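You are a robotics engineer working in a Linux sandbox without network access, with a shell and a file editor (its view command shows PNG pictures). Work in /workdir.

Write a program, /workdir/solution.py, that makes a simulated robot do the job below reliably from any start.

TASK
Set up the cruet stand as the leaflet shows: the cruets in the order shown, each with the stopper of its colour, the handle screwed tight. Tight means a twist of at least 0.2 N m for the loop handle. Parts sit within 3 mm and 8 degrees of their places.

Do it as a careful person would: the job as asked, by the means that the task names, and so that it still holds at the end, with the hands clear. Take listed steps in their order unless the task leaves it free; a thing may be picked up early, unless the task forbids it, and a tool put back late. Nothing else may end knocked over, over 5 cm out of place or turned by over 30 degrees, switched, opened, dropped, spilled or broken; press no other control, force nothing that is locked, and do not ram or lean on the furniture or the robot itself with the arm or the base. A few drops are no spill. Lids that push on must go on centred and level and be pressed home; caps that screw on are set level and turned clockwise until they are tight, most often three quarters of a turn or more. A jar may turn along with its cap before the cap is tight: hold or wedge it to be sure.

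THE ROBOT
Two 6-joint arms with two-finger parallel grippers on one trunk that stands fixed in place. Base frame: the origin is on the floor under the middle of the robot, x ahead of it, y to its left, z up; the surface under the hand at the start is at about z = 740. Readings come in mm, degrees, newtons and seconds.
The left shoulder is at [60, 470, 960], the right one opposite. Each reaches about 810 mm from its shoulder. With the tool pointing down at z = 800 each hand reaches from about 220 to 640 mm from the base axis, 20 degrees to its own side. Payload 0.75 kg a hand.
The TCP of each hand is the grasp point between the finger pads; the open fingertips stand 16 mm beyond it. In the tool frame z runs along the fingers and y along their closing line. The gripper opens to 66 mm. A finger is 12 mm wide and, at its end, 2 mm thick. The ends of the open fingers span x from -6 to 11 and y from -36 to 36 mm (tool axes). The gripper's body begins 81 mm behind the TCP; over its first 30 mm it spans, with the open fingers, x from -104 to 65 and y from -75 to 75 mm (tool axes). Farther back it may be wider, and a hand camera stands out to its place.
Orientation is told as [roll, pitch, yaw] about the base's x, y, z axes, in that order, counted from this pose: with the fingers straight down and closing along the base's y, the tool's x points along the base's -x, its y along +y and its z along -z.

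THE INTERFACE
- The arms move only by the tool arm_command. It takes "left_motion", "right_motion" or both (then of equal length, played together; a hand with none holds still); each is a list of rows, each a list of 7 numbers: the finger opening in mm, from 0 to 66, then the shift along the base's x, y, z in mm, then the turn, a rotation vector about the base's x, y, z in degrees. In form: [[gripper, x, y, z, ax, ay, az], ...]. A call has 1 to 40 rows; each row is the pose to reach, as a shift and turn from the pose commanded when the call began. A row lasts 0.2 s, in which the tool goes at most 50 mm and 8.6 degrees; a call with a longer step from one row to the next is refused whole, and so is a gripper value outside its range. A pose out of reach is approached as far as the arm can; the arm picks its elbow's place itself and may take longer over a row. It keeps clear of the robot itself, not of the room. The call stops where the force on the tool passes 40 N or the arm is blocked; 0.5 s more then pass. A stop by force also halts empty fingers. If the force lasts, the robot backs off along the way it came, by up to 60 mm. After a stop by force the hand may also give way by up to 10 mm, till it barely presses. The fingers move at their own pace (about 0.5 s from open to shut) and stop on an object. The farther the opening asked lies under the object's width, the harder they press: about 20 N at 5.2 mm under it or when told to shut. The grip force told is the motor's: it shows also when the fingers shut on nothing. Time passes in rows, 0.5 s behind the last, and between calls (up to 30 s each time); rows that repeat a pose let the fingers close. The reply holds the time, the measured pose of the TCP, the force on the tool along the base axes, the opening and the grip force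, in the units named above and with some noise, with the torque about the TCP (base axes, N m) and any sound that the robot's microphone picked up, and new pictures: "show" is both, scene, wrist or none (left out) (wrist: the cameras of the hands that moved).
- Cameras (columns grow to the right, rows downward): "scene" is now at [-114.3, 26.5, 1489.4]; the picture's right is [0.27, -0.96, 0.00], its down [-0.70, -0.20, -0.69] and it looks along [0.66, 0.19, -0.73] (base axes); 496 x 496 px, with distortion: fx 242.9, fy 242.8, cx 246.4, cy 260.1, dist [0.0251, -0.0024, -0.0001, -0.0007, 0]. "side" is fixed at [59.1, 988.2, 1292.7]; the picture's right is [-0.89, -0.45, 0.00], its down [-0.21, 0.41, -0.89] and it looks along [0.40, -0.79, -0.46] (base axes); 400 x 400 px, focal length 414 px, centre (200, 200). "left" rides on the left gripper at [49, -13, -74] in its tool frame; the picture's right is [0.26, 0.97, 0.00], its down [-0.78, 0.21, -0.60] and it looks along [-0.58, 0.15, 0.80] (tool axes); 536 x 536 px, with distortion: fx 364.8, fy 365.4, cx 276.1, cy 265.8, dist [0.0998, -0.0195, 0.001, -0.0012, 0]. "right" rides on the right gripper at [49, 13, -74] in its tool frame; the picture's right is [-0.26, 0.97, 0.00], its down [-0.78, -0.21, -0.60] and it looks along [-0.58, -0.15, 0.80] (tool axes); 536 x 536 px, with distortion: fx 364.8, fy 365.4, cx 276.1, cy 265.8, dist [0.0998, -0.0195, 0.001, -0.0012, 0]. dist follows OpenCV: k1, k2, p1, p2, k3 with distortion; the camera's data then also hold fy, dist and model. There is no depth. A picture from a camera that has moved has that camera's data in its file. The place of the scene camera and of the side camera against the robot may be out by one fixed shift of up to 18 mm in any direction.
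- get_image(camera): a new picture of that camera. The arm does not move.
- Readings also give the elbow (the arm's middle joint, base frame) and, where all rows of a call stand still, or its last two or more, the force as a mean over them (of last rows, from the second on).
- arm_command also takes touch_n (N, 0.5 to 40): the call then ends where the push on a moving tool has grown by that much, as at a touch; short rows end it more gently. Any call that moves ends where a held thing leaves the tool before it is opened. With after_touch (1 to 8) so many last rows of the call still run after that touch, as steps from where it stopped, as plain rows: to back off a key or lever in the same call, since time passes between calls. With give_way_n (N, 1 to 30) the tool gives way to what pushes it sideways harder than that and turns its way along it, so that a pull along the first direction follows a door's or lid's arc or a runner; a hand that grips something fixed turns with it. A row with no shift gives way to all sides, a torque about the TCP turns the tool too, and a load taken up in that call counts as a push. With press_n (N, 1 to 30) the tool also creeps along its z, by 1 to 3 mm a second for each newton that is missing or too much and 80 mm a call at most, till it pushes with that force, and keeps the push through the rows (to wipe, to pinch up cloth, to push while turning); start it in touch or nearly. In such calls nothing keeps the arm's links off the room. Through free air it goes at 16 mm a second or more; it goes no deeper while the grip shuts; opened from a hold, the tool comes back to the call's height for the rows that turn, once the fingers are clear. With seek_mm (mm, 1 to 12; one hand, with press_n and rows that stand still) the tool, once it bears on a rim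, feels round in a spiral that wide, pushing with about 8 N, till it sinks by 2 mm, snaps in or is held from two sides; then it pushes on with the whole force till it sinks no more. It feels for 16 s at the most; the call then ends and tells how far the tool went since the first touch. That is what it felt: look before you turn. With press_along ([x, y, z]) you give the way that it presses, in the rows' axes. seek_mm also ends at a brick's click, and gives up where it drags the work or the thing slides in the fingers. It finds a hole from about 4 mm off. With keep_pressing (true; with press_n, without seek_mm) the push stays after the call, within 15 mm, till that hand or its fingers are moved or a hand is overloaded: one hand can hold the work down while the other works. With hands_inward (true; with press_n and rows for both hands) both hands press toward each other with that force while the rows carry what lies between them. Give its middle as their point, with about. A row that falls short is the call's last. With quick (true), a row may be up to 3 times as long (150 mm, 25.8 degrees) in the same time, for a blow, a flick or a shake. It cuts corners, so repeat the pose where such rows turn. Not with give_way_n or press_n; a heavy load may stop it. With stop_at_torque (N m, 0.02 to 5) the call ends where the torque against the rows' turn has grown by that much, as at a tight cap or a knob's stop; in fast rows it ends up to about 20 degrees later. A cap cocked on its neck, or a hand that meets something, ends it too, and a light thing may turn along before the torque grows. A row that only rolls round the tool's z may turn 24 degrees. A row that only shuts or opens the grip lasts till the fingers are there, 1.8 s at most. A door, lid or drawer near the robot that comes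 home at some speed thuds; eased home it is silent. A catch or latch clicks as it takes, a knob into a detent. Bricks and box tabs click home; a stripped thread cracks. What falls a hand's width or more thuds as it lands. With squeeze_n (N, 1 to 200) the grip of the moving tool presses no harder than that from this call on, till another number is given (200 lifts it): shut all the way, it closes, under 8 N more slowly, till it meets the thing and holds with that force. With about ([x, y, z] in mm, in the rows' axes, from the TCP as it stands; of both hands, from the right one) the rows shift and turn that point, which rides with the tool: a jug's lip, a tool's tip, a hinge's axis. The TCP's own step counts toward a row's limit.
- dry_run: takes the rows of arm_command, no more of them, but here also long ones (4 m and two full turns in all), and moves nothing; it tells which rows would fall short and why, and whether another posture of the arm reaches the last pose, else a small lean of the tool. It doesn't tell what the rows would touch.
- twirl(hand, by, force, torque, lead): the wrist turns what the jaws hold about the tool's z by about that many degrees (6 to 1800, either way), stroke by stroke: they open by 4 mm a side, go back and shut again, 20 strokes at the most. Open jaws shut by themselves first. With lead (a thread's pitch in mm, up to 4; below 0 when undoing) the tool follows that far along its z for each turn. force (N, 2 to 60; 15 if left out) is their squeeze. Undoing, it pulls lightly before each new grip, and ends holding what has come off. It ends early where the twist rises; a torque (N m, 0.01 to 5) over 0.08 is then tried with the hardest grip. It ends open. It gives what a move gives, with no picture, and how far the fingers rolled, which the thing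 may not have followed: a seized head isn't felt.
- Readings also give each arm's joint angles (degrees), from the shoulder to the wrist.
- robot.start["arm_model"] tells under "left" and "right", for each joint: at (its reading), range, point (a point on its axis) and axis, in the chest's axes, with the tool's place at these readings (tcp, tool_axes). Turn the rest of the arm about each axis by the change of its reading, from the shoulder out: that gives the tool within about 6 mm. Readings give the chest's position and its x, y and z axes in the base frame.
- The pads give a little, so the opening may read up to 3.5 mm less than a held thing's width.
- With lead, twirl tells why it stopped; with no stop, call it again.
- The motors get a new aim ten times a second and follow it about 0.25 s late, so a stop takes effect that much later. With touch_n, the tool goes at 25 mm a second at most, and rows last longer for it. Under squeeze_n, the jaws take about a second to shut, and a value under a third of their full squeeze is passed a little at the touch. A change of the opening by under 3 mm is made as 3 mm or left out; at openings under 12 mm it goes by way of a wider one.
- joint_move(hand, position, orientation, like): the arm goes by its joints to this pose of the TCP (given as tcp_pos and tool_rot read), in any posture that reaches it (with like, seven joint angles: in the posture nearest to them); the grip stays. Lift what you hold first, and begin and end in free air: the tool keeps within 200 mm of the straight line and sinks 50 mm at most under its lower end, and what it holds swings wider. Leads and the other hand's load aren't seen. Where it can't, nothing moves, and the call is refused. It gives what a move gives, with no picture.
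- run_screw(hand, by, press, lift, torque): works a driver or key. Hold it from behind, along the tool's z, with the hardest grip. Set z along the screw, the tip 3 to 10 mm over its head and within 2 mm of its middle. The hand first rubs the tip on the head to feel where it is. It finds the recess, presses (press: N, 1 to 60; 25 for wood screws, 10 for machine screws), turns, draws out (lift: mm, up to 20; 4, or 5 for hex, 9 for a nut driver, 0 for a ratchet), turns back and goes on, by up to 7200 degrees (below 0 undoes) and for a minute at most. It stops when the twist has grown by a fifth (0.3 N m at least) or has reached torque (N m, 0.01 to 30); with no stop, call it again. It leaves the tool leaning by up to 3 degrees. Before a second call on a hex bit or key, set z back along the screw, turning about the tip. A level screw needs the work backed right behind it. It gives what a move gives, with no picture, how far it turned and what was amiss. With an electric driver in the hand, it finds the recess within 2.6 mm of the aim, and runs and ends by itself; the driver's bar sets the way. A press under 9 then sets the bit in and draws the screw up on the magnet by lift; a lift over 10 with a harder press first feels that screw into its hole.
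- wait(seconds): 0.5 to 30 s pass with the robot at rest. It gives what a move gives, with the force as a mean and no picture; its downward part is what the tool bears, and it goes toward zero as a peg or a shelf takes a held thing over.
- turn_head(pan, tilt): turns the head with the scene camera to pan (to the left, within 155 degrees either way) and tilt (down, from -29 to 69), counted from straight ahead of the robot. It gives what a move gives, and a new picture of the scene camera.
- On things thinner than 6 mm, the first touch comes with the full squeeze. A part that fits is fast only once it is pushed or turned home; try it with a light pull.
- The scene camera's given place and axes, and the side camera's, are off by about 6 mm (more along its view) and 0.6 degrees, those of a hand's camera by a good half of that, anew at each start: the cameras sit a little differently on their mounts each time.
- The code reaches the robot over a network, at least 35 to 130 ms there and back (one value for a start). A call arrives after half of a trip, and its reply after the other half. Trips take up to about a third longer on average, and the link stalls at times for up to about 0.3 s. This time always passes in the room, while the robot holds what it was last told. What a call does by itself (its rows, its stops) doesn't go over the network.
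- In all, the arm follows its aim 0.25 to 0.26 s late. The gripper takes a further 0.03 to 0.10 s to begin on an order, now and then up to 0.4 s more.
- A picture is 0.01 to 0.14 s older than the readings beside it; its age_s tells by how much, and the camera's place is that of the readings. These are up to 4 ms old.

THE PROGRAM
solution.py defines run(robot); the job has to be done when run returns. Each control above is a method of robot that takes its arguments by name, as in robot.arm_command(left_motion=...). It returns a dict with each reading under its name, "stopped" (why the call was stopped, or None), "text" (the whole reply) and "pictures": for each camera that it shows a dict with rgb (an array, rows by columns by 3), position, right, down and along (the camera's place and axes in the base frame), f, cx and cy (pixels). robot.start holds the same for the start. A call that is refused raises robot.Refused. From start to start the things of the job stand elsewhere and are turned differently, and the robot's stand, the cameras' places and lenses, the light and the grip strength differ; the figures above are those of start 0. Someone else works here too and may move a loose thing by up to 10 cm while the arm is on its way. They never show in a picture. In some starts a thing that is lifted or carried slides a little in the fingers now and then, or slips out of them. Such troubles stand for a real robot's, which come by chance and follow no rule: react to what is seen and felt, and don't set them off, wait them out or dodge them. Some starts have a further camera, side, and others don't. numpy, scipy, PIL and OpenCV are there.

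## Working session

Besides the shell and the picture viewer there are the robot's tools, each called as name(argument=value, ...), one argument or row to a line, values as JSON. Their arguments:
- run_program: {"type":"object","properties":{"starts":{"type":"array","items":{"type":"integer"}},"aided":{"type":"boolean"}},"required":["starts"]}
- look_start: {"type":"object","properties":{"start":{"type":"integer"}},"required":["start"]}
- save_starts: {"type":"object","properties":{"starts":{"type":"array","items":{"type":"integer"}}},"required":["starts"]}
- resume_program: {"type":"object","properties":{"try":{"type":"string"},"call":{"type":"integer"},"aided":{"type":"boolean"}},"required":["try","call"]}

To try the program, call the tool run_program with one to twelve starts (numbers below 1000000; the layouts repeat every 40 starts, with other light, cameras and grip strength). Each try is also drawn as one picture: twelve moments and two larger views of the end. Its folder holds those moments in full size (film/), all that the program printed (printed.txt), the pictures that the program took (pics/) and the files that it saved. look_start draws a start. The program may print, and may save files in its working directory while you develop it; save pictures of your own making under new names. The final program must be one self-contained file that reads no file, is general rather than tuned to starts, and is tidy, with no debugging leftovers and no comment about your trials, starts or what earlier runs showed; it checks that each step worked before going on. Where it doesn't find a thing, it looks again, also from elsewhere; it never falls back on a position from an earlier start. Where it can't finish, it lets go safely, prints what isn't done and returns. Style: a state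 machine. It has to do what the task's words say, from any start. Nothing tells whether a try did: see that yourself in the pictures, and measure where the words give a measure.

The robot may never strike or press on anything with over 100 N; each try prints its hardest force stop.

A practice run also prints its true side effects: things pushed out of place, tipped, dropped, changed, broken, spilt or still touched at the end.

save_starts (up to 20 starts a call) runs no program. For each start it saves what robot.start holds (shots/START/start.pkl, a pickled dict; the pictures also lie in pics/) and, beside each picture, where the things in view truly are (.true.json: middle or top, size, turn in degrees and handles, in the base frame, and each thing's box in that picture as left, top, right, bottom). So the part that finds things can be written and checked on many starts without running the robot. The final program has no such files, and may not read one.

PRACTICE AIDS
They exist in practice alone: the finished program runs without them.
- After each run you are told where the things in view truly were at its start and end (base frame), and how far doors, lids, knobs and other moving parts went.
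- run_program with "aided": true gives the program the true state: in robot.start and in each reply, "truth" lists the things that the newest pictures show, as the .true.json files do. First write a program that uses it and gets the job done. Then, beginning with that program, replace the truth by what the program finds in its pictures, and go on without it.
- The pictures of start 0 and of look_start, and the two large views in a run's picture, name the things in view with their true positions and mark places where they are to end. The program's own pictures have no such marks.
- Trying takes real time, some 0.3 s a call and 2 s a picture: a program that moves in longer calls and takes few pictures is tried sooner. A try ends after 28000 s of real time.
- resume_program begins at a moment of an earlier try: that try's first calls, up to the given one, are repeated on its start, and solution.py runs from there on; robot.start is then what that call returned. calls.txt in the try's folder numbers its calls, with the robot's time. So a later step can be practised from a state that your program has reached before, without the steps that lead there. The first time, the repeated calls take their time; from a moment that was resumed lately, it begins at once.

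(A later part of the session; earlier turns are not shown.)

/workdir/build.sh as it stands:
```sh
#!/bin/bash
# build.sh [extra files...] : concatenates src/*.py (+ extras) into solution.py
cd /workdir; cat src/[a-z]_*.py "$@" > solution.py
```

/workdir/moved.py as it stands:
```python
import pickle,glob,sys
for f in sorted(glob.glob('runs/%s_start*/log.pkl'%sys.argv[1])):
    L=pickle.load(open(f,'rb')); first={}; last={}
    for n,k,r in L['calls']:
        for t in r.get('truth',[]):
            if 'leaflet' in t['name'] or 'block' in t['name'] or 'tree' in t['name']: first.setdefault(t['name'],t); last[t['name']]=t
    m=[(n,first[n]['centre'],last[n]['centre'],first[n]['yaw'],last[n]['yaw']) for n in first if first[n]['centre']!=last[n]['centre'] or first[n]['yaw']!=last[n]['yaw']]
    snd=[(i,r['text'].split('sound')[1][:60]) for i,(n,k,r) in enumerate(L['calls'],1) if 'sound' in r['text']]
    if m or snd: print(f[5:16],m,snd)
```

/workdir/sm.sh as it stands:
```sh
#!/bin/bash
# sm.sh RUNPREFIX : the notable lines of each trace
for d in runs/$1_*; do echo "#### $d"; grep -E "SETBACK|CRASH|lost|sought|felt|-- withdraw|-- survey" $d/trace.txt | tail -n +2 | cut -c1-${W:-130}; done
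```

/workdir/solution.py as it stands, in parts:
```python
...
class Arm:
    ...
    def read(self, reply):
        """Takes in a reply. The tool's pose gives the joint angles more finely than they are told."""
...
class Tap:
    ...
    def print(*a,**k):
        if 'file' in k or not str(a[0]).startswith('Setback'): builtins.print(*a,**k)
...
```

run_program(
  starts=[317,406,407,408,409,410,411,412,413,414,415,416],
  aided=true,
)

```text
start 317: the program ran to its end; ended at 1036 s after 556 calls; force stops 0; side effects: none; picture: runs/042_start317/film.png
truly, at the start (base frame, mm): cruet stand middle [483.0, 97.0, 778.0], turned -84.0 degrees; ring frame middle [343.0, 351.0, 751.0], turned -177.0 degrees; pink cruet middle [568.0, -151.0, 785.0], turned -78.0 degrees; pink stopper middle [469.0, -251.0, 759.0], turned -179.0 degrees; green cruet middle [521.0, -73.0, 785.0], turned 91.0 degrees; green stopper middle [533.0, -314.0, 759.0], turned 86.0 degrees; yellow cruet middle [308.0, -300.0, 785.0], turned 103.0 degrees; yellow stopper middle [506.0, 262.0, 759.0], turned 14.0 degrees; blue cruet middle [434.0, -168.0, 785.0], turned -171.0 degrees; blue stopper middle [368.0, 43.0, 759.0], turned 44.0 degrees; loop handle middle [340.0, 220.0, 749.0], turned -178.0 degrees; drilled stopper block middle [345.0, -125.0, 752.0], turned -90.0 degrees
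truly, at the end (base frame, mm): cruet stand middle [472.0, 134.0, 778.0], turned -86.0 degrees; ring frame middle [472.0, 134.0, 793.0], turned 6.0 degrees; pink cruet middle [436.0, 163.0, 801.0], turned 22.0 degrees; pink stopper middle [436.0, 163.0, 851.0], turned -45.0 degrees; green cruet middle [442.0, 98.0, 801.0], turned 145.0 degrees; green stopper middle [442.0, 98.0, 851.0], turned 177.0 degrees; yellow cruet middle [507.0, 105.0, 801.0], turned 170.0 degrees; yellow stopper middle [508.0, 105.0, 851.0], turned 58.0 degrees; blue cruet middle [500.0, 170.0, 801.0], turned 158.0 degrees; blue stopper middle [500.0, 170.0, 851.0], turned 14.0 degrees; loop handle middle [472.0, 134.0, 855.0], turned -173.0 degrees; large tree tier middle [450.0, -440.0, 770.0], turned -79.0 degrees; medium tree tier middle [360.0, -600.0, 769.0], turned -79.0 degrees; pointed tree top middle [510.0, -600.0, 771.0], turned -79.0 degrees; tree leaflet middle [723.0, -531.0, 873.0], turned -90.0 degrees; cruet leaflet middle [724.0, 329.0, 873.0], turned -90.0 degrees
The handle took a twist of 0.44 N m.
The cruet stand is set up.
calls 556 pics 128 clock 1036 real 961 moves 17 surveys 1

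start 406: the program ran to its end; ended at 1021 s after 573 calls; force stops 0; side effects: none; picture: runs/042_start406/film.png
truly, at the start (base frame, mm): cruet stand middle [416.0, 114.0, 778.0], turned -92.0 degrees; ring frame middle [408.0, 378.0, 751.0], turned -78.0 degrees; pink cruet middle [546.0, -180.0, 785.0], turned 58.0 degrees; pink stopper middle [266.0, -42.0, 759.0], turned 104.0 degrees; green cruet middle [550.0, 140.0, 785.0], turned -32.0 degrees; green stopper middle [487.0, -291.0, 759.0], turned 64.0 degrees; yellow cruet middle [294.0, -159.0, 785.0], turned 70.0 degrees; yellow stopper middle [300.0, 16.0, 759.0], turned -79.0 degrees; blue cruet middle [300.0, 118.0, 785.0], turned -78.0 degrees; blue stopper middle [349.0, -25.0, 750.0], turned 2.0 degrees; loop handle middle [535.0, -28.0, 749.0], turned -118.0 degrees; drilled stopper block middle [364.0, -152.0, 752.0], turned -88.0 degrees; large tree tier middle [450.0, -440.0, 770.0], turned -79.0 degrees; candelabra leaflet middle [726.0, -99.0, 873.0], turned 90.0 degrees
truly, at the end (base frame, mm): cruet stand middle [414.0, 116.0, 778.0], turned -95.0 degrees; ring frame middle [414.0, 117.0, 793.0], turned 86.0 degrees; pink cruet middle [382.0, 151.0, 801.0], turned 159.0 degrees; pink stopper middle [382.0, 151.0, 851.0], turned -168.0 degrees; green cruet middle [378.0, 85.0, 801.0], turned -21.0 degrees; green stopper middle [379.0, 86.0, 851.0], turned 165.0 degrees; yellow cruet middle [445.0, 82.0, 801.0], turned 47.0 degrees; yellow stopper middle [445.0, 82.0, 851.0], turned -110.0 degrees; blue cruet middle [449.0, 147.0, 801.0], turned -12.0 degrees; blue stopper middle [449.0, 147.0, 851.0], turned 162.0 degrees; loop handle middle [414.0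, 116.0, 855.0], turned 167.0 degrees; large tree tier middle [450.0, -440.0, 770.0], turned -79.0 degrees; medium tree tier middle [360.0, -600.0, 769.0], turned -79.0 degrees; pointed tree top middle [510.0, -600.0, 771.0], turned -79.0 degrees; drilled stopper block middle [364.0, -152.0, 752.0], turned -88.0 degrees; tree leaflet middle [723.0, -531.0, 873.0], turned -90.0 degrees
The handle took a twist of 0.38 N m.
The cruet stand is set up.
calls 573 pics 134 clock 1021 real 913 moves 17 surveys 1

start 407: the program ran to its end; ended at 1372 s after 772 calls; force stops 0; side effects: none; picture: runs/042_start407/film.png
truly, at the start (base frame, mm): cruet stand middle [554.0, 195.0, 778.0], turned -81.0 degrees; ring frame middle [436.0, 415.0, 751.0], turned 168.0 degrees; pink cruet middle [309.0, 80.0, 785.0], turned -28.0 degrees; pink stopper middle [336.0, -110.0, 759.0], turned -45.0 degrees; green cruet middle [487.0, -131.0, 785.0], turned 29.0 degrees; green stopper middle [342.0, -265.0, 759.0], turned 78.0 degrees; yellow cruet middle [602.0, -68.0, 785.0], turned -53.0 degrees; yellow stopper middle [389.0, 135.0, 759.0], turned 83.0 degrees; blue cruet middle [519.0, -221.0, 785.0], turned -111.0 degrees; blue stopper middle [527.0, 36.0, 759.0], turned 89.0 degrees; loop handle middle [604.0, 35.0, 749.0], turned 11.0 degrees; drilled stopper block middle [395.0, -75.0, 752.0], turned -90.0 degrees; large tree tier middle [500.0, -390.0, 770.0], turned -79.0 degrees
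truly, at the end (base frame, mm): cruet stand middle [502.0, 225.0, 778.0], turned -82.0 degrees; ring frame middle [502.0, 225.0, 793.0], turned -174.0 degrees; pink cruet middle [466.0, 254.0, 801.0], turned -6.0 degrees; pink stopper middle [466.0, 254.0, 851.0], turned 105.0 degrees; green cruet middle [472.0, 189.0, 801.0], turned 26.0 degrees; green stopper middle [473.0, 189.0, 851.0], turned -177.0 degrees; yellow cruet middle [538.0, 195.0, 801.0], turned 51.0 degrees; yellow stopper middle [538.0, 195.0, 851.0], turned 39.0 degrees; blue cruet middle [532.0, 262.0, 801.0], turned -10.0 degrees; blue stopper middle [532.0, 262.0, 851.0], turned 73.0 degrees; loop handle middle [502.0, 225.0, 855.0], turned -161.0 degrees; medium tree tier middle [410.0, -550.0, 769.0], turned -79.0 degrees; large tree tier middle [500.0, -390.0, 770.0], turned -79.0 degrees; pointed tree top middle [560.0, -550.0, 771.0], turned -79.0 degrees
The handle took a twist of 0.41 N m.
The cruet stand is set up.
calls 772 pics 172 clock 1372 real 1109 moves 24 surveys 2

start 408: the program ran to its end; ended at 1014 s after 565 calls; force stops 0; side effects: none; picture: runs/042_start408/film.png
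truly, at the start (base frame, mm): cruet stand middle [491.0, 215.0, 778.0], turned 167.0 degrees; ring frame middle [458.0, 402.0, 751.0], turned 145.0 degrees; pink cruet middle [544.0, 56.0, 785.0], turned 164.0 degrees; pink stopper middle [487.0, -19.0, 759.0], turned -121.0 degrees; green cruet middle [434.0, 62.0, 785.0], turned -52.0 degrees; green stopper middle [511.0, -73.0, 759.0], turned 126.0 degrees; yellow cruet middle [286.0, 32.0, 785.0], turned 91.0 degrees; yellow stopper middle [353.0, 85.0, 759.0], turned 112.0 degrees; blue cruet middle [438.0, -124.0, 785.0], turned 66.0 degrees; blue stopper middle [456.0, -188.0, 759.0], turned 42.0 degrees; loop handle middle [328.0, 242.0, 749.0], turned 66.0 degrees; drilled stopper block middle [345.0, -75.0, 752.0], turned -90.0 degrees; candelabra leaflet middle [726.0, -49.0, 873.0], turned 90.0 degrees; large tree tier middle [450.0, -390.0, 770.0], turned -79.0 degrees
truly, at the end (base frame, mm): cruet stand middle [466.0, 169.0, 778.0], turned 167.0 degrees; ring frame middle [466.0, 169.0, 793.0], turned 166.0 degrees; pink cruet middle [443.0, 210.0, 801.0], turned 134.0 degrees; pink stopper middle [443.0, 210.0, 851.0], turned -60.0 degrees; green cruet middle [426.0, 146.0, 801.0], turned -52.0 degrees; green stopper middle [426.0, 146.0, 851.0], turned -134.0 degrees; yellow cruet middle [490.0, 129.0, 801.0], turned 98.0 degrees; yellow stopper middle [489.0, 129.0, 851.0], turned 67.0 degrees; blue cruet middle [507.0, 193.0, 801.0], turned 21.0 degrees; blue stopper middle [507.0, 193.0, 851.0], turned 72.0 degrees; loop handle middle [466.0, 169.0, 855.0], turned 178.0 degrees; large tree tier middle [450.0, -390.0, 770.0], turned -79.0 degrees; medium tree tier middle [360.0, -550.0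, 769.0], turned -79.0 degrees; pointed tree top middle [510.0, -550.0, 771.0], turned -79.0 degrees; tree leaflet middle [724.0, -481.0, 873.0], turned -90.0 degrees; cruet leaflet middle [724.0, 379.0, 873.0], turned -90.0 degrees
The handle took a twist of 0.36 N m.
The cruet stand is set up.
calls 565 pics 135 clock 1014 real 942 moves 17 surveys 2

start 409: the program ran to its end; ended at 1194 s after 689 calls; force stops 0; side effects: none; picture: runs/042_start409/film.png
truly, at the start (base frame, mm): cruet stand middle [508.0, 29.0, 778.0], turned -89.0 degrees; ring frame middle [528.0, 262.0, 751.0], turned 117.0 degrees; pink cruet middle [368.0, -26.0, 785.0], turned 136.0 degrees; pink stopper middle [456.0, -351.0, 759.0], turned -19.0 degrees; green cruet middle [493.0, -244.0, 785.0], turned 82.0 degrees; green stopper middle [457.0, -172.0, 759.0], turned -180.0 degrees; yellow cruet middle [478.0, -108.0, 785.0], turned 124.0 degrees; yellow stopper middle [361.0, 75.0, 759.0], turned 98.0 degrees; blue cruet middle [550.0, -156.0, 785.0], turned -35.0 degrees; blue stopper middle [513.0, -361.0, 759.0], turned 163.0 degrees; loop handle middle [388.0, 181.0, 749.0], turned -172.0 degrees; drilled stopper block middle [395.0, -175.0, 752.0], turned -90.0 degrees; large tree tier middle [500.0, -490.0, 770.0], turned -79.0 degrees; candelabra leaflet middle [776.0, -149.0, 873.0], turned 90.0 degrees
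truly, at the end (base frame, mm): cruet stand middle [510.0, 197.0, 778.0], turned -84.0 degrees; ring frame middle [511.0, 197.0, 793.0], turned -174.0 degrees; pink cruet middle [475.0, 226.0, 801.0], turned 123.0 degrees; pink stopper middle [475.0, 227.0, 851.0], turned 86.0 degrees; green cruet middle [482.0, 161.0, 801.0], turned -174.0 degrees; green stopper middle [482.0, 160.0, 851.0], turned -59.0 degrees; yellow cruet middle [547.0, 167.0, 801.0], turned -161.0 degrees; yellow stopper middle [547.0, 167.0, 851.0], turned 67.0 degrees; blue cruet middle [540.0, 234.0, 801.0], turned 24.0 degrees; blue stopper middle [540.0, 234.0, 851.0], turned -134.0 degrees; loop handle middle [510.0, 197.0, 855.0], turned -161.0 degrees; large tree tier middle [500.0, -490.0, 770.0], turned -79.0 degrees; medium tree tier middle [410.0, -650.0, 769.0], turned -79.0 degrees; drilled stopper block middle [395.0, -175.0, 752.0], turned -90.0 degrees; pointed tree top middle [560.0, -650.0, 771.0], turned -79.0 degrees
The handle took a twist of 0.38 N m.
The cruet stand is set up.
calls 689 pics 156 clock 1194 real 1006 moves 21 surveys 1

start 410: the program ran to its end; ended at 1035 s after 570 calls; force stops 0; side effects: none; picture: runs/042_start410/film.png
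truly, at the start (base frame, mm): cruet stand middle [477.0, 71.0, 778.0], turned -3.0 degrees; ring frame middle [403.0, 295.0, 751.0], turned -60.0 degrees; pink cruet middle [321.0, 65.0, 785.0], turned 75.0 degrees; pink stopper middle [478.0, -170.0, 759.0], turned 86.0 degrees; green cruet middle [546.0, 247.0, 785.0], turned 114.0 degrees; green stopper middle [470.0, -40.0, 759.0], turned 141.0 degrees; yellow cruet middle [341.0, -302.0, 785.0], turned -5.0 degrees; yellow stopper middle [430.0, -195.0, 759.0], turned 78.0 degrees; blue cruet middle [535.0, -50.0, 785.0], turned 114.0 degrees; blue stopper middle [554.0, -157.0, 759.0], turned -127.0 degrees; loop handle middle [293.0, 269.0, 749.0], turned -153.0 degrees; drilled stopper block middle [345.0, -125.0, 752.0], turned -90.0 degrees; candelabra leaflet middle [726.0, -99.0, 873.0], turned 90.0 degrees
truly, at the end (base frame, mm): cruet stand middle [437.0, 118.0, 778.0], turned -5.0 degrees; ring frame middle [437.0, 118.0, 793.0], turned -4.0 degrees; pink cruet middle [407.0, 154.0, 801.0], turned 91.0 degrees; pink stopper middle [407.0, 154.0, 851.0], turned 121.0 degrees; green cruet middle [401.0, 88.0, 801.0], turned 85.0 degrees; green stopper middle [401.0, 88.0, 851.0], turned 80.0 degrees; yellow cruet middle [467.0, 83.0, 801.0], turned -38.0 degrees; yellow stopper middle [467.0, 83.0, 851.0], turned 32.0 degrees; blue cruet middle [473.0, 148.0, 801.0], turned 67.0 degrees; blue stopper middle [473.0, 148.0, 851.0], turned -143.0 degrees; loop handle middle [437.0, 118.0, 855.0], turned 172.0 degrees; large tree tier middle [450.0, -440.0, 770.0], turned -79.0 degrees; medium tree tier middle [360.0, -600.0, 769.0], turned -79.0 degrees; pointed tree top middle [510.0, -600.0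, 771.0], turned -79.0 degrees; cruet leaflet middle [712.0, 333.0, 873.0], turned -90.0 degrees; drilled stopper block middle [345.0, -125.0, 752.0], turned -90.0 degrees
The handle took a twist of 0.44 N m.
The cruet stand is set up.
calls 570 pics 133 clock 1035 real 984 moves 17 surveys 1

start 411: the program ran to its end; ended at 869 s after 477 calls; force stops 0; side effects: none; picture: runs/042_start411/film.png
truly, at the start (base frame, mm): cruet stand middle [370.0, 137.0, 778.0], turned -90.0 degrees; ring frame middle [470.0, 363.0, 751.0], turned -3.0 degrees; pink cruet middle [573.0, 3.0, 785.0], turned -68.0 degrees; pink stopper middle [476.0, 47.0, 759.0], turned 11.0 degrees; green cruet middle [535.0, -116.0, 785.0], turned 66.0 degrees; green stopper middle [430.0, -260.0, 759.0], turned -115.0 degrees; yellow cruet middle [458.0, -182.0, 785.0], turned -38.0 degrees; yellow stopper middle [356.0, -237.0, 759.0], turned -22.0 degrees; blue cruet middle [449.0, -116.0, 785.0], turned 103.0 degrees; blue stopper middle [289.0, -52.0, 759.0], turned 110.0 degrees; loop handle middle [523.0, 159.0, 749.0], turned 174.0 degrees; drilled stopper block middle [345.0, -75.0, 752.0], turned -90.0 degrees; large tree tier middle [450.0, -390.0, 770.0], turned -79.0 degrees
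truly, at the end (base frame, mm): cruet stand middle [370.0, 137.0, 778.0], turned -90.0 degrees; ring frame middle [370.0, 137.0, 793.0], turned -92.0 degrees; pink cruet middle [338.0, 171.0, 801.0], turned 18.0 degrees; pink stopper middle [338.0, 171.0, 851.0], turned 43.0 degrees; green cruet middle [336.0, 105.0, 801.0], turned 26.0 degrees; green stopper middle [336.0, 105.0, 851.0], turned -11.0 degrees; yellow cruet middle [403.0, 104.0, 801.0], turned 81.0 degrees; yellow stopper middle [403.0, 104.0, 851.0], turned 128.0 degrees; blue cruet middle [405.0, 169.0, 801.0], turned 55.0 degrees; blue stopper middle [405.0, 169.0, 851.0], turned 18.0 degrees; loop handle middle [370.0, 137.0, 855.0], turned 169.0 degrees; large tree tier middle [450.0, -390.0, 770.0], turned -79.0 degrees; medium tree tier middle [360.0, -550.0, 769.0], turned -79.0 degrees; pointed tree top middle [510.0, -550.0, 771.0], turned -79.0 degrees; cruet leaflet middle [724.0, 379.0, 873.0], turned -90.0 degrees; tree leaflet middle [724.0, -481.0, 873.0], turned -90.0 degrees
The handle took a twist of 0.35 N m.
The cruet stand is set up.
calls 477 pics 111 clock 869 real 814 moves 13 surveys 1

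start 412: the program ran to its end; ended at 994 s after 547 calls; force stops 0; side effects: none; picture: runs/042_start412/film.png
truly, at the start (base frame, mm): cruet stand middle [496.0, 236.0, 778.0], turned 36.0 degrees; ring frame middle [507.0, 446.0, 751.0], turned 168.0 degrees; pink cruet middle [320.0, -248.0, 785.0], turned 18.0 degrees; pink stopper middle [354.0, 198.0, 759.0], turned 27.0 degrees; green cruet middle [580.0, -224.0, 785.0], turned 93.0 degrees; green stopper middle [442.0, 5.0, 759.0], turned -172.0 degrees; yellow cruet middle [472.0, 71.0, 785.0], turned 94.0 degrees; yellow stopper middle [292.0, 66.0, 759.0], turned 103.0 degrees; blue cruet middle [498.0, -65.0, 785.0], turned 48.0 degrees; blue stopper middle [439.0, -199.0, 759.0], turned -116.0 degrees; loop handle middle [350.0, 411.0, 749.0], turned 87.0 degrees; drilled stopper block middle [345.0, -75.0, 752.0], turned -90.0 degrees; large tree tier middle [450.0, -390.0, 770.0], turned -79.0 degrees
truly, at the end (base frame, mm): cruet stand middle [496.0, 236.0, 778.0], turned 36.0 degrees; ring frame middle [496.0, 236.0, 793.0], turned 126.0 degrees; pink cruet middle [449.0, 243.0, 801.0], turned 136.0 degrees; pink stopper middle [449.0, 244.0, 851.0], turned -19.0 degrees; green cruet middle [488.0, 190.0, 801.0], turned -175.0 degrees; green stopper middle [488.0, 190.0, 851.0], turned -158.0 degrees; yellow cruet middle [542.0, 229.0, 801.0], turned 155.0 degrees; yellow stopper middle [542.0, 230.0, 851.0], turned -138.0 degrees; blue cruet middle [503.0, 282.0, 801.0], turned 16.0 degrees; blue stopper middle [502.0, 282.0, 851.0], turned -9.0 degrees; loop handle middle [496.0, 236.0, 855.0], turned -175.0 degrees; large tree tier middle [450.0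, -390.0, 770.0], turned -79.0 degrees; medium tree tier middle [360.0, -550.0, 769.0], turned -79.0 degrees; pointed tree top middle [510.0, -550.0, 771.0], turned -79.0 degrees; cruet leaflet middle [724.0, 379.0, 873.0], turned -90.0 degrees; tree leaflet middle [724.0, -481.0, 873.0], turned -90.0 degrees
The handle took a twist of 0.36 N m.
The cruet stand is set up.
calls 547 pics 144 clock 994 real 943 moves 19 surveys 2

start 413: the program ran to its end; ended at 1012 s after 581 calls; force stops 0; side effects: none; picture: runs/042_start413/film.png
truly, at the start (base frame, mm): cruet stand middle [483.0, -3.0, 778.0], turned -38.0 degrees; ring frame middle [505.0, 228.0, 751.0], turned -123.0 degrees; pink cruet middle [482.0, -199.0, 785.0], turned 133.0 degrees; pink stopper middle [308.0, 39.0, 759.0], turned 70.0 degrees; green cruet middle [411.0, -182.0, 785.0], turned -165.0 degrees; green stopper middle [351.0, 15.0, 759.0], turned -94.0 degrees; yellow cruet middle [431.0, -289.0, 785.0], turned -118.0 degrees; yellow stopper middle [436.0, -383.0, 759.0], turned -128.0 degrees; blue cruet middle [554.0, -234.0, 785.0], turned -48.0 degrees; blue stopper middle [289.0, -37.0, 759.0], turned -52.0 degrees; loop handle middle [305.0, 174.0, 749.0], turned -90.0 degrees; drilled stopper block middle [345.0, -225.0, 752.0], turned -90.0 degrees; large tree tier middle [450.0, -540.0, 770.0], turned -79.0 degrees; candelabra leaflet middle [726.0, -199.0, 873.0], turned 90.0 degrees
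truly, at the end (base frame, mm): cruet stand middle [427.0, 87.0, 778.0], turned -34.0 degrees; ring frame middle [427.0, 87.0, 793.0], turned 147.0 degrees; pink cruet middle [416.0, 133.0, 801.0], turned -141.0 degrees; pink stopper middle [416.0, 132.0, 851.0], turned 13.0 degrees; green cruet middle [381.0, 76.0, 801.0], turned -85.0 degrees; green stopper middle [382.0, 76.0, 851.0], turned -169.0 degrees; yellow cruet middle [437.0, 41.0, 801.0], turned -127.0 degrees; yellow stopper middle [437.0, 41.0, 851.0], turned 9.0 degrees; blue cruet middle [472.0, 98.0, 801.0], turned 38.0 degrees; blue stopper middle [472.0, 97.0, 851.0], turned -51.0 degrees; loop handle middle [427.0, 87.0, 855.0], turned -176.0 degrees; large tree tier middle [450.0, -540.0, 770.0], turned -79.0 degrees; drilled stopper block middle [345.0, -225.0, 752.0], turned -90.0 degrees; medium tree tier middle [360.0, -700.0, 769.0], turned -79.0 degrees; pointed tree top middle [510.0, -700.0, 771.0], turned -79.0 degrees; tree leaflet middle [723.0, -631.0, 873.0], turned -90.0 degrees
The handle took a twist of 0.38 N m.
The cruet stand is set up.
calls 581 pics 138 clock 1012 real 911 moves 17 surveys 2

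start 414: the program ran to its end; ended at 1009 s after 536 calls; force stops 0; side effects: none; picture: runs/042_start414/film.png
truly, at the start (base frame, mm): cruet stand middle [414.0, 161.0, 778.0], turned 134.0 degrees; ring frame middle [529.0, 388.0, 751.0], turned 113.0 degrees; pink cruet middle [273.0, -7.0, 785.0], turned 63.0 degrees; pink stopper middle [518.0, -155.0, 759.0], turned 74.0 degrees; green cruet middle [578.0, -31.0, 785.0], turned 148.0 degrees; green stopper middle [451.0, -155.0, 759.0], turned -68.0 degrees; yellow cruet middle [540.0, -218.0, 785.0], turned -145.0 degrees; yellow stopper middle [503.0, 17.0, 759.0], turned 110.0 degrees; blue cruet middle [581.0, -143.0, 785.0], turned 90.0 degrees; blue stopper middle [586.0, 139.0, 759.0], turned -95.0 degrees; loop handle middle [398.0, 405.0, 749.0], turned -170.0 degrees; drilled stopper block middle [345.0, -75.0, 752.0], turned -90.0 degrees; large tree tier middle [450.0, -390.0, 770.0], turned -79.0 degrees
truly, at the end (base frame, mm): cruet stand middle [414.0, 161.0, 778.0], turned 134.0 degrees; ring frame middle [414.0, 161.0, 793.0], turned 47.0 degrees; pink cruet middle [412.0, 208.0, 801.0], turned 169.0 degrees; pink stopper middle [413.0, 208.0, 851.0], turned 90.0 degrees; green cruet middle [368.0, 159.0, 801.0], turned -117.0 degrees; green stopper middle [368.0, 159.0, 851.0], turned -127.0 degrees; yellow cruet middle [417.0, 115.0, 801.0], turned -70.0 degrees; yellow stopper middle [416.0, 115.0, 851.0], turned 36.0 degrees; blue cruet middle [461.0, 163.0, 801.0], turned 137.0 degrees; blue stopper middle [460.0, 163.0, 851.0], turned -139.0 degrees; loop handle middle [414.0, 161.0, 855.0], turned -171.0 degrees; large tree tier middle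 [450.0, -390.0, 770.0], turned -79.0 degrees; medium tree tier middle [360.0, -550.0, 769.0], turned -79.0 degrees; pointed tree top middle [510.0, -550.0, 771.0], turned -79.0 degrees; tree leaflet middle [724.0, -481.0, 873.0], turned -90.0 degrees; cruet leaflet middle [724.0, 379.0, 873.0], turned -90.0 degrees
The handle took a twist of 0.38 N m.
The cruet stand is set up.
calls 536 pics 140 clock 1008 real 909 moves 17 surveys 2

start 415: the program ran to its end; ended at 1049 s after 600 calls; force stops 0; side effects: none; picture: runs/042_start415/film.png
truly, at the start (base frame, mm): cruet stand middle [450.0, 15.0, 778.0], turned -90.0 degrees; ring frame middle [522.0, 288.0, 751.0], turned 84.0 degrees; pink cruet middle [313.0, -46.0, 785.0], turned -85.0 degrees; pink stopper middle [582.0, 74.0, 759.0], turned -113.0 degrees; green cruet middle [296.0, 67.0, 785.0], turned -17.0 degrees; green stopper middle [450.0, -127.0, 759.0], turned 135.0 degrees; yellow cruet middle [572.0, -115.0, 785.0], turned 124.0 degrees; yellow stopper middle [290.0, 3.0, 759.0], turned -160.0 degrees; blue cruet middle [517.0, -303.0, 785.0], turned -138.0 degrees; blue stopper middle [282.0, -337.0, 759.0], turned 13.0 degrees; loop handle middle [373.0, 177.0, 749.0], turned -144.0 degrees; drilled stopper block middle [345.0, -225.0, 752.0], turned -90.0 degrees; candelabra leaflet middle [726.0, -199.0, 873.0], turned 90.0 degrees; large tree tier middle [450.0, -540.0, 770.0], turned -79.0 degrees; cruet leaflet middle [724.0, 229.0, 873.0], turned -90.0 degrees
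truly, at the end (base frame, mm): cruet stand middle [416.0, 96.0, 778.0], turned -92.0 degrees; ring frame middle [416.0, 96.0, 793.0], turned 87.0 degrees; pink cruet middle [385.0, 131.0, 801.0], turned -70.0 degrees; pink stopper middle [386.0, 131.0, 851.0], turned -53.0 degrees; green cruet middle [381.0, 65.0, 801.0], turned 1.0 degrees; green stopper middle [381.0, 66.0, 851.0], turned -165.0 degrees; yellow cruet middle [447.0, 60.0, 801.0], turned -154.0 degrees; yellow stopper middle [447.0, 61.0, 851.0], turned -98.0 degrees; blue cruet middle [450.0, 127.0, 801.0], turned -72.0 degrees; blue stopper middle [450.0, 127.0, 851.0], turned -138.0 degrees; loop handle middle [416.0, 96.0, 855.0], turned -176.0 degrees; large tree tier middle [450.0, -540.0, 770.0], turned -79.0 degrees; drilled stopper block middle [345.0, -225.0, 752.0], turned -90.0 degrees; medium tree tier middle [360.0, -700.0, 769.0], turned -79.0 degrees; pointed tree top middle [510.0, -700.0, 771.0], turned -79.0 degrees; tree leaflet middle [723.0, -631.0, 873.0], turned -90.0 degrees
The handle took a twist of 0.35 N m.
The cruet stand is set up.
calls 600 pics 134 clock 1049 real 989 moves 17 surveys 1

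start 416: the program ran to its end; ended at 1005 s after 583 calls; force stops 0; side effects: none; picture: runs/042_start416/film.png
truly, at the start (base frame, mm): cruet stand middle [499.0, 70.0, 778.0], turned 30.0 degrees; ring frame middle [338.0, 310.0, 751.0], turned -119.0 degrees; pink cruet middle [579.0, -115.0, 785.0], turned 125.0 degrees; pink stopper middle [273.0, -71.0, 759.0], turned -59.0 degrees; green cruet middle [540.0, 258.0, 785.0], turned -19.0 degrees; green stopper middle [343.0, 7.0, 759.0], turned 0.0 degrees; yellow cruet middle [544.0, -247.0, 785.0], turned -52.0 degrees; yellow stopper middle [457.0, -230.0, 759.0], turned 14.0 degrees; blue cruet middle [489.0, -167.0, 785.0], turned 128.0 degrees; blue stopper middle [412.0, -97.0, 759.0], turned 111.0 degrees; loop handle middle [297.0, 128.0, 749.0], turned -19.0 degrees; drilled stopper block middle [345.0, -125.0, 752.0], turned -90.0 degrees; large tree tier middle [450.0, -440.0, 770.0], turned -79.0 degrees; candelabra leaflet middle [726.0, -99.0, 873.0], turned 90.0 degrees
truly, at the end (base frame, mm): cruet stand middle [431.0, 124.0, 778.0], turned 23.0 degrees; ring frame middle [430.0, 124.0, 793.0], turned -156.0 degrees; pink cruet middle [386.0, 141.0, 801.0], turned -161.0 degrees; pink stopper middle [386.0, 141.0, 851.0], turned 1.0 degrees; green cruet middle [413.0, 81.0, 801.0], turned -41.0 degrees; green stopper middle [413.0, 81.0, 851.0], turned 45.0 degrees; yellow cruet middle [474.0, 109.0, 801.0], turned -97.0 degrees; yellow stopper middle [474.0, 109.0, 851.0], turned -61.0 degrees; blue cruet middle [447.0, 168.0, 801.0], turned -123.0 degrees; blue stopper middle [447.0, 168.0, 851.0], turned 81.0 degrees; loop handle middle [431.0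, 124.0, 855.0], turned 172.0 degrees; large tree tier middle [450.0, -440.0, 770.0], turned -79.0 degrees; medium tree tier middle [360.0, -600.0, 769.0], turned -79.0 degrees; pointed tree top middle [510.0, -600.0, 771.0], turned -79.0 degrees; tree leaflet middle [723.0, -531.0, 873.0], turned -90.0 degrees; cruet leaflet middle [724.0, 329.0, 873.0], turned -90.0 degrees
The handle took a twist of 0.37 N m.
The cruet stand is set up.
calls 583 pics 142 clock 1004 real 927 moves 18 surveys 2
```

```bash
cd /workdir && W=125 ./sm.sh 042; python3 moved.py 042 | cut -c1-200
```

```text
#### runs/042_start317
27/12    sought stand
27/12 -- withdraw T[473, 133] y-85 t0 z740
#### runs/042_start406
#### runs/042_start407
418/96    sought pink stopper
418/96 -- withdraw T[343, -155] y12 t90 z736
433/99 !! SETBACK the fingers closed to 16.8 mm on the pink stopper
448/103 !! SETBACK the fingers closed to 16.6 mm on the pink stopper
453/104 -- survey 
#### runs/042_start408
29/13    lost stand
30/13 -- survey 
#### runs/042_start409
211/54 !! SETBACK the yellow cruet did not go home
323/76 -- withdraw T[493, -244] y82 t0 z740
#### runs/042_start410
#### runs/042_start411
#### runs/042_start412
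39/17    lost frame
39/17 -- withdraw T[551, 523] y167 t0 z740
40/17 -- survey 
240/68 -- withdraw T[320, -248] y18 t0 z740
#### runs/042_start413
184/50 !! SETBACK the blue cruet did not go home
436/105 !! SETBACK the left arm was stopped: stopped in row 1 (left hand): the held thing
441/106 -- survey 
#### runs/042_start414
86/29 !! SETBACK the left arm was stopped: stopped in row 4 (left hand): the held thing
91/30 -- survey 
#### runs/042_start415
257/60 -- withdraw T[517, -303] y-138 t0 z740
525/119 !! SETBACK the handle did not go home
#### runs/042_start416
193/47 !! SETBACK the right arm was stopped: stopped in row 6 (right hand): the held thi
198/48 -- survey 
```

```bash
cd /workdir && ./build.sh && grep -n "pickle\|truth\|open(" solution.py; awk 'length>120' solution.py | head; wc -l solution.py; python3 -c "import ast;ast.parse(open('solution.py').read());print('ok')"; ls
```

```text
2203 solution.py
ok
base0.py
build.sh
bundle.py
cam0.py
cl.py
dev.py
eps.pkl
exp1.py
exp2.py
exp3.py
exp4.py
exp5.py
exp6.py
exp7.py
exp8.py
exp9.py
exp_base.py
exp_motion.py
fin.py
final_038.py
fr.py
fr2.py
fr3.py
fr4.py
kin0.py
lg.py
lib.py
mock.py
mock2.py
mock3.py
mont.py
moved.py
o1.txt
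o2.txt
ortho.py
p.py
pics
plot.py
pm.py
replay.py
runs
shapefit.py
shapes0.py
shapes1.py
shots
slips.py
sm.sh
solution.py
src
src_033
src_036
src_038
st.pkl
start0
sub.py
sv.py
t1.py
t10.py
t11.py
t12.py
t13.py
t14.py
t15.py
t16.py
t17.py
t18.py
t19.py
t2.py
t20.py
t21.py
t22.py
t23.py
t24.py
t25.py
t26.py
t27.py
t28.py
t29.py
t3.py
t30.py
t31.py
t32.py
t33.py
t34.py
t35.py
t36.py
t37.py
t38.py
t39.py
t4.py
t40.py
t41.py
t42.py
t43.py
t44.py
t45.py
t45_033_start0.pkl
t45_033_start13.pkl
t46.py
t47.py
t47_033_start0.pkl
t47_033_start13.pkl
t48.py
t49.py
t5.py
t50.py
t51.pkl
t51.py
t51_a.pkl
t51_b.pkl
t52.py
t53.py
t54.py
t55.py
t56.pkl
t56.py
t57.py
t58.py
t58_cruet.pkl
t58_stopper.pkl
t6.py
t7.py
t8.py
t9.py
tr.sh
tru.py
v
view0.py
vw.py
```

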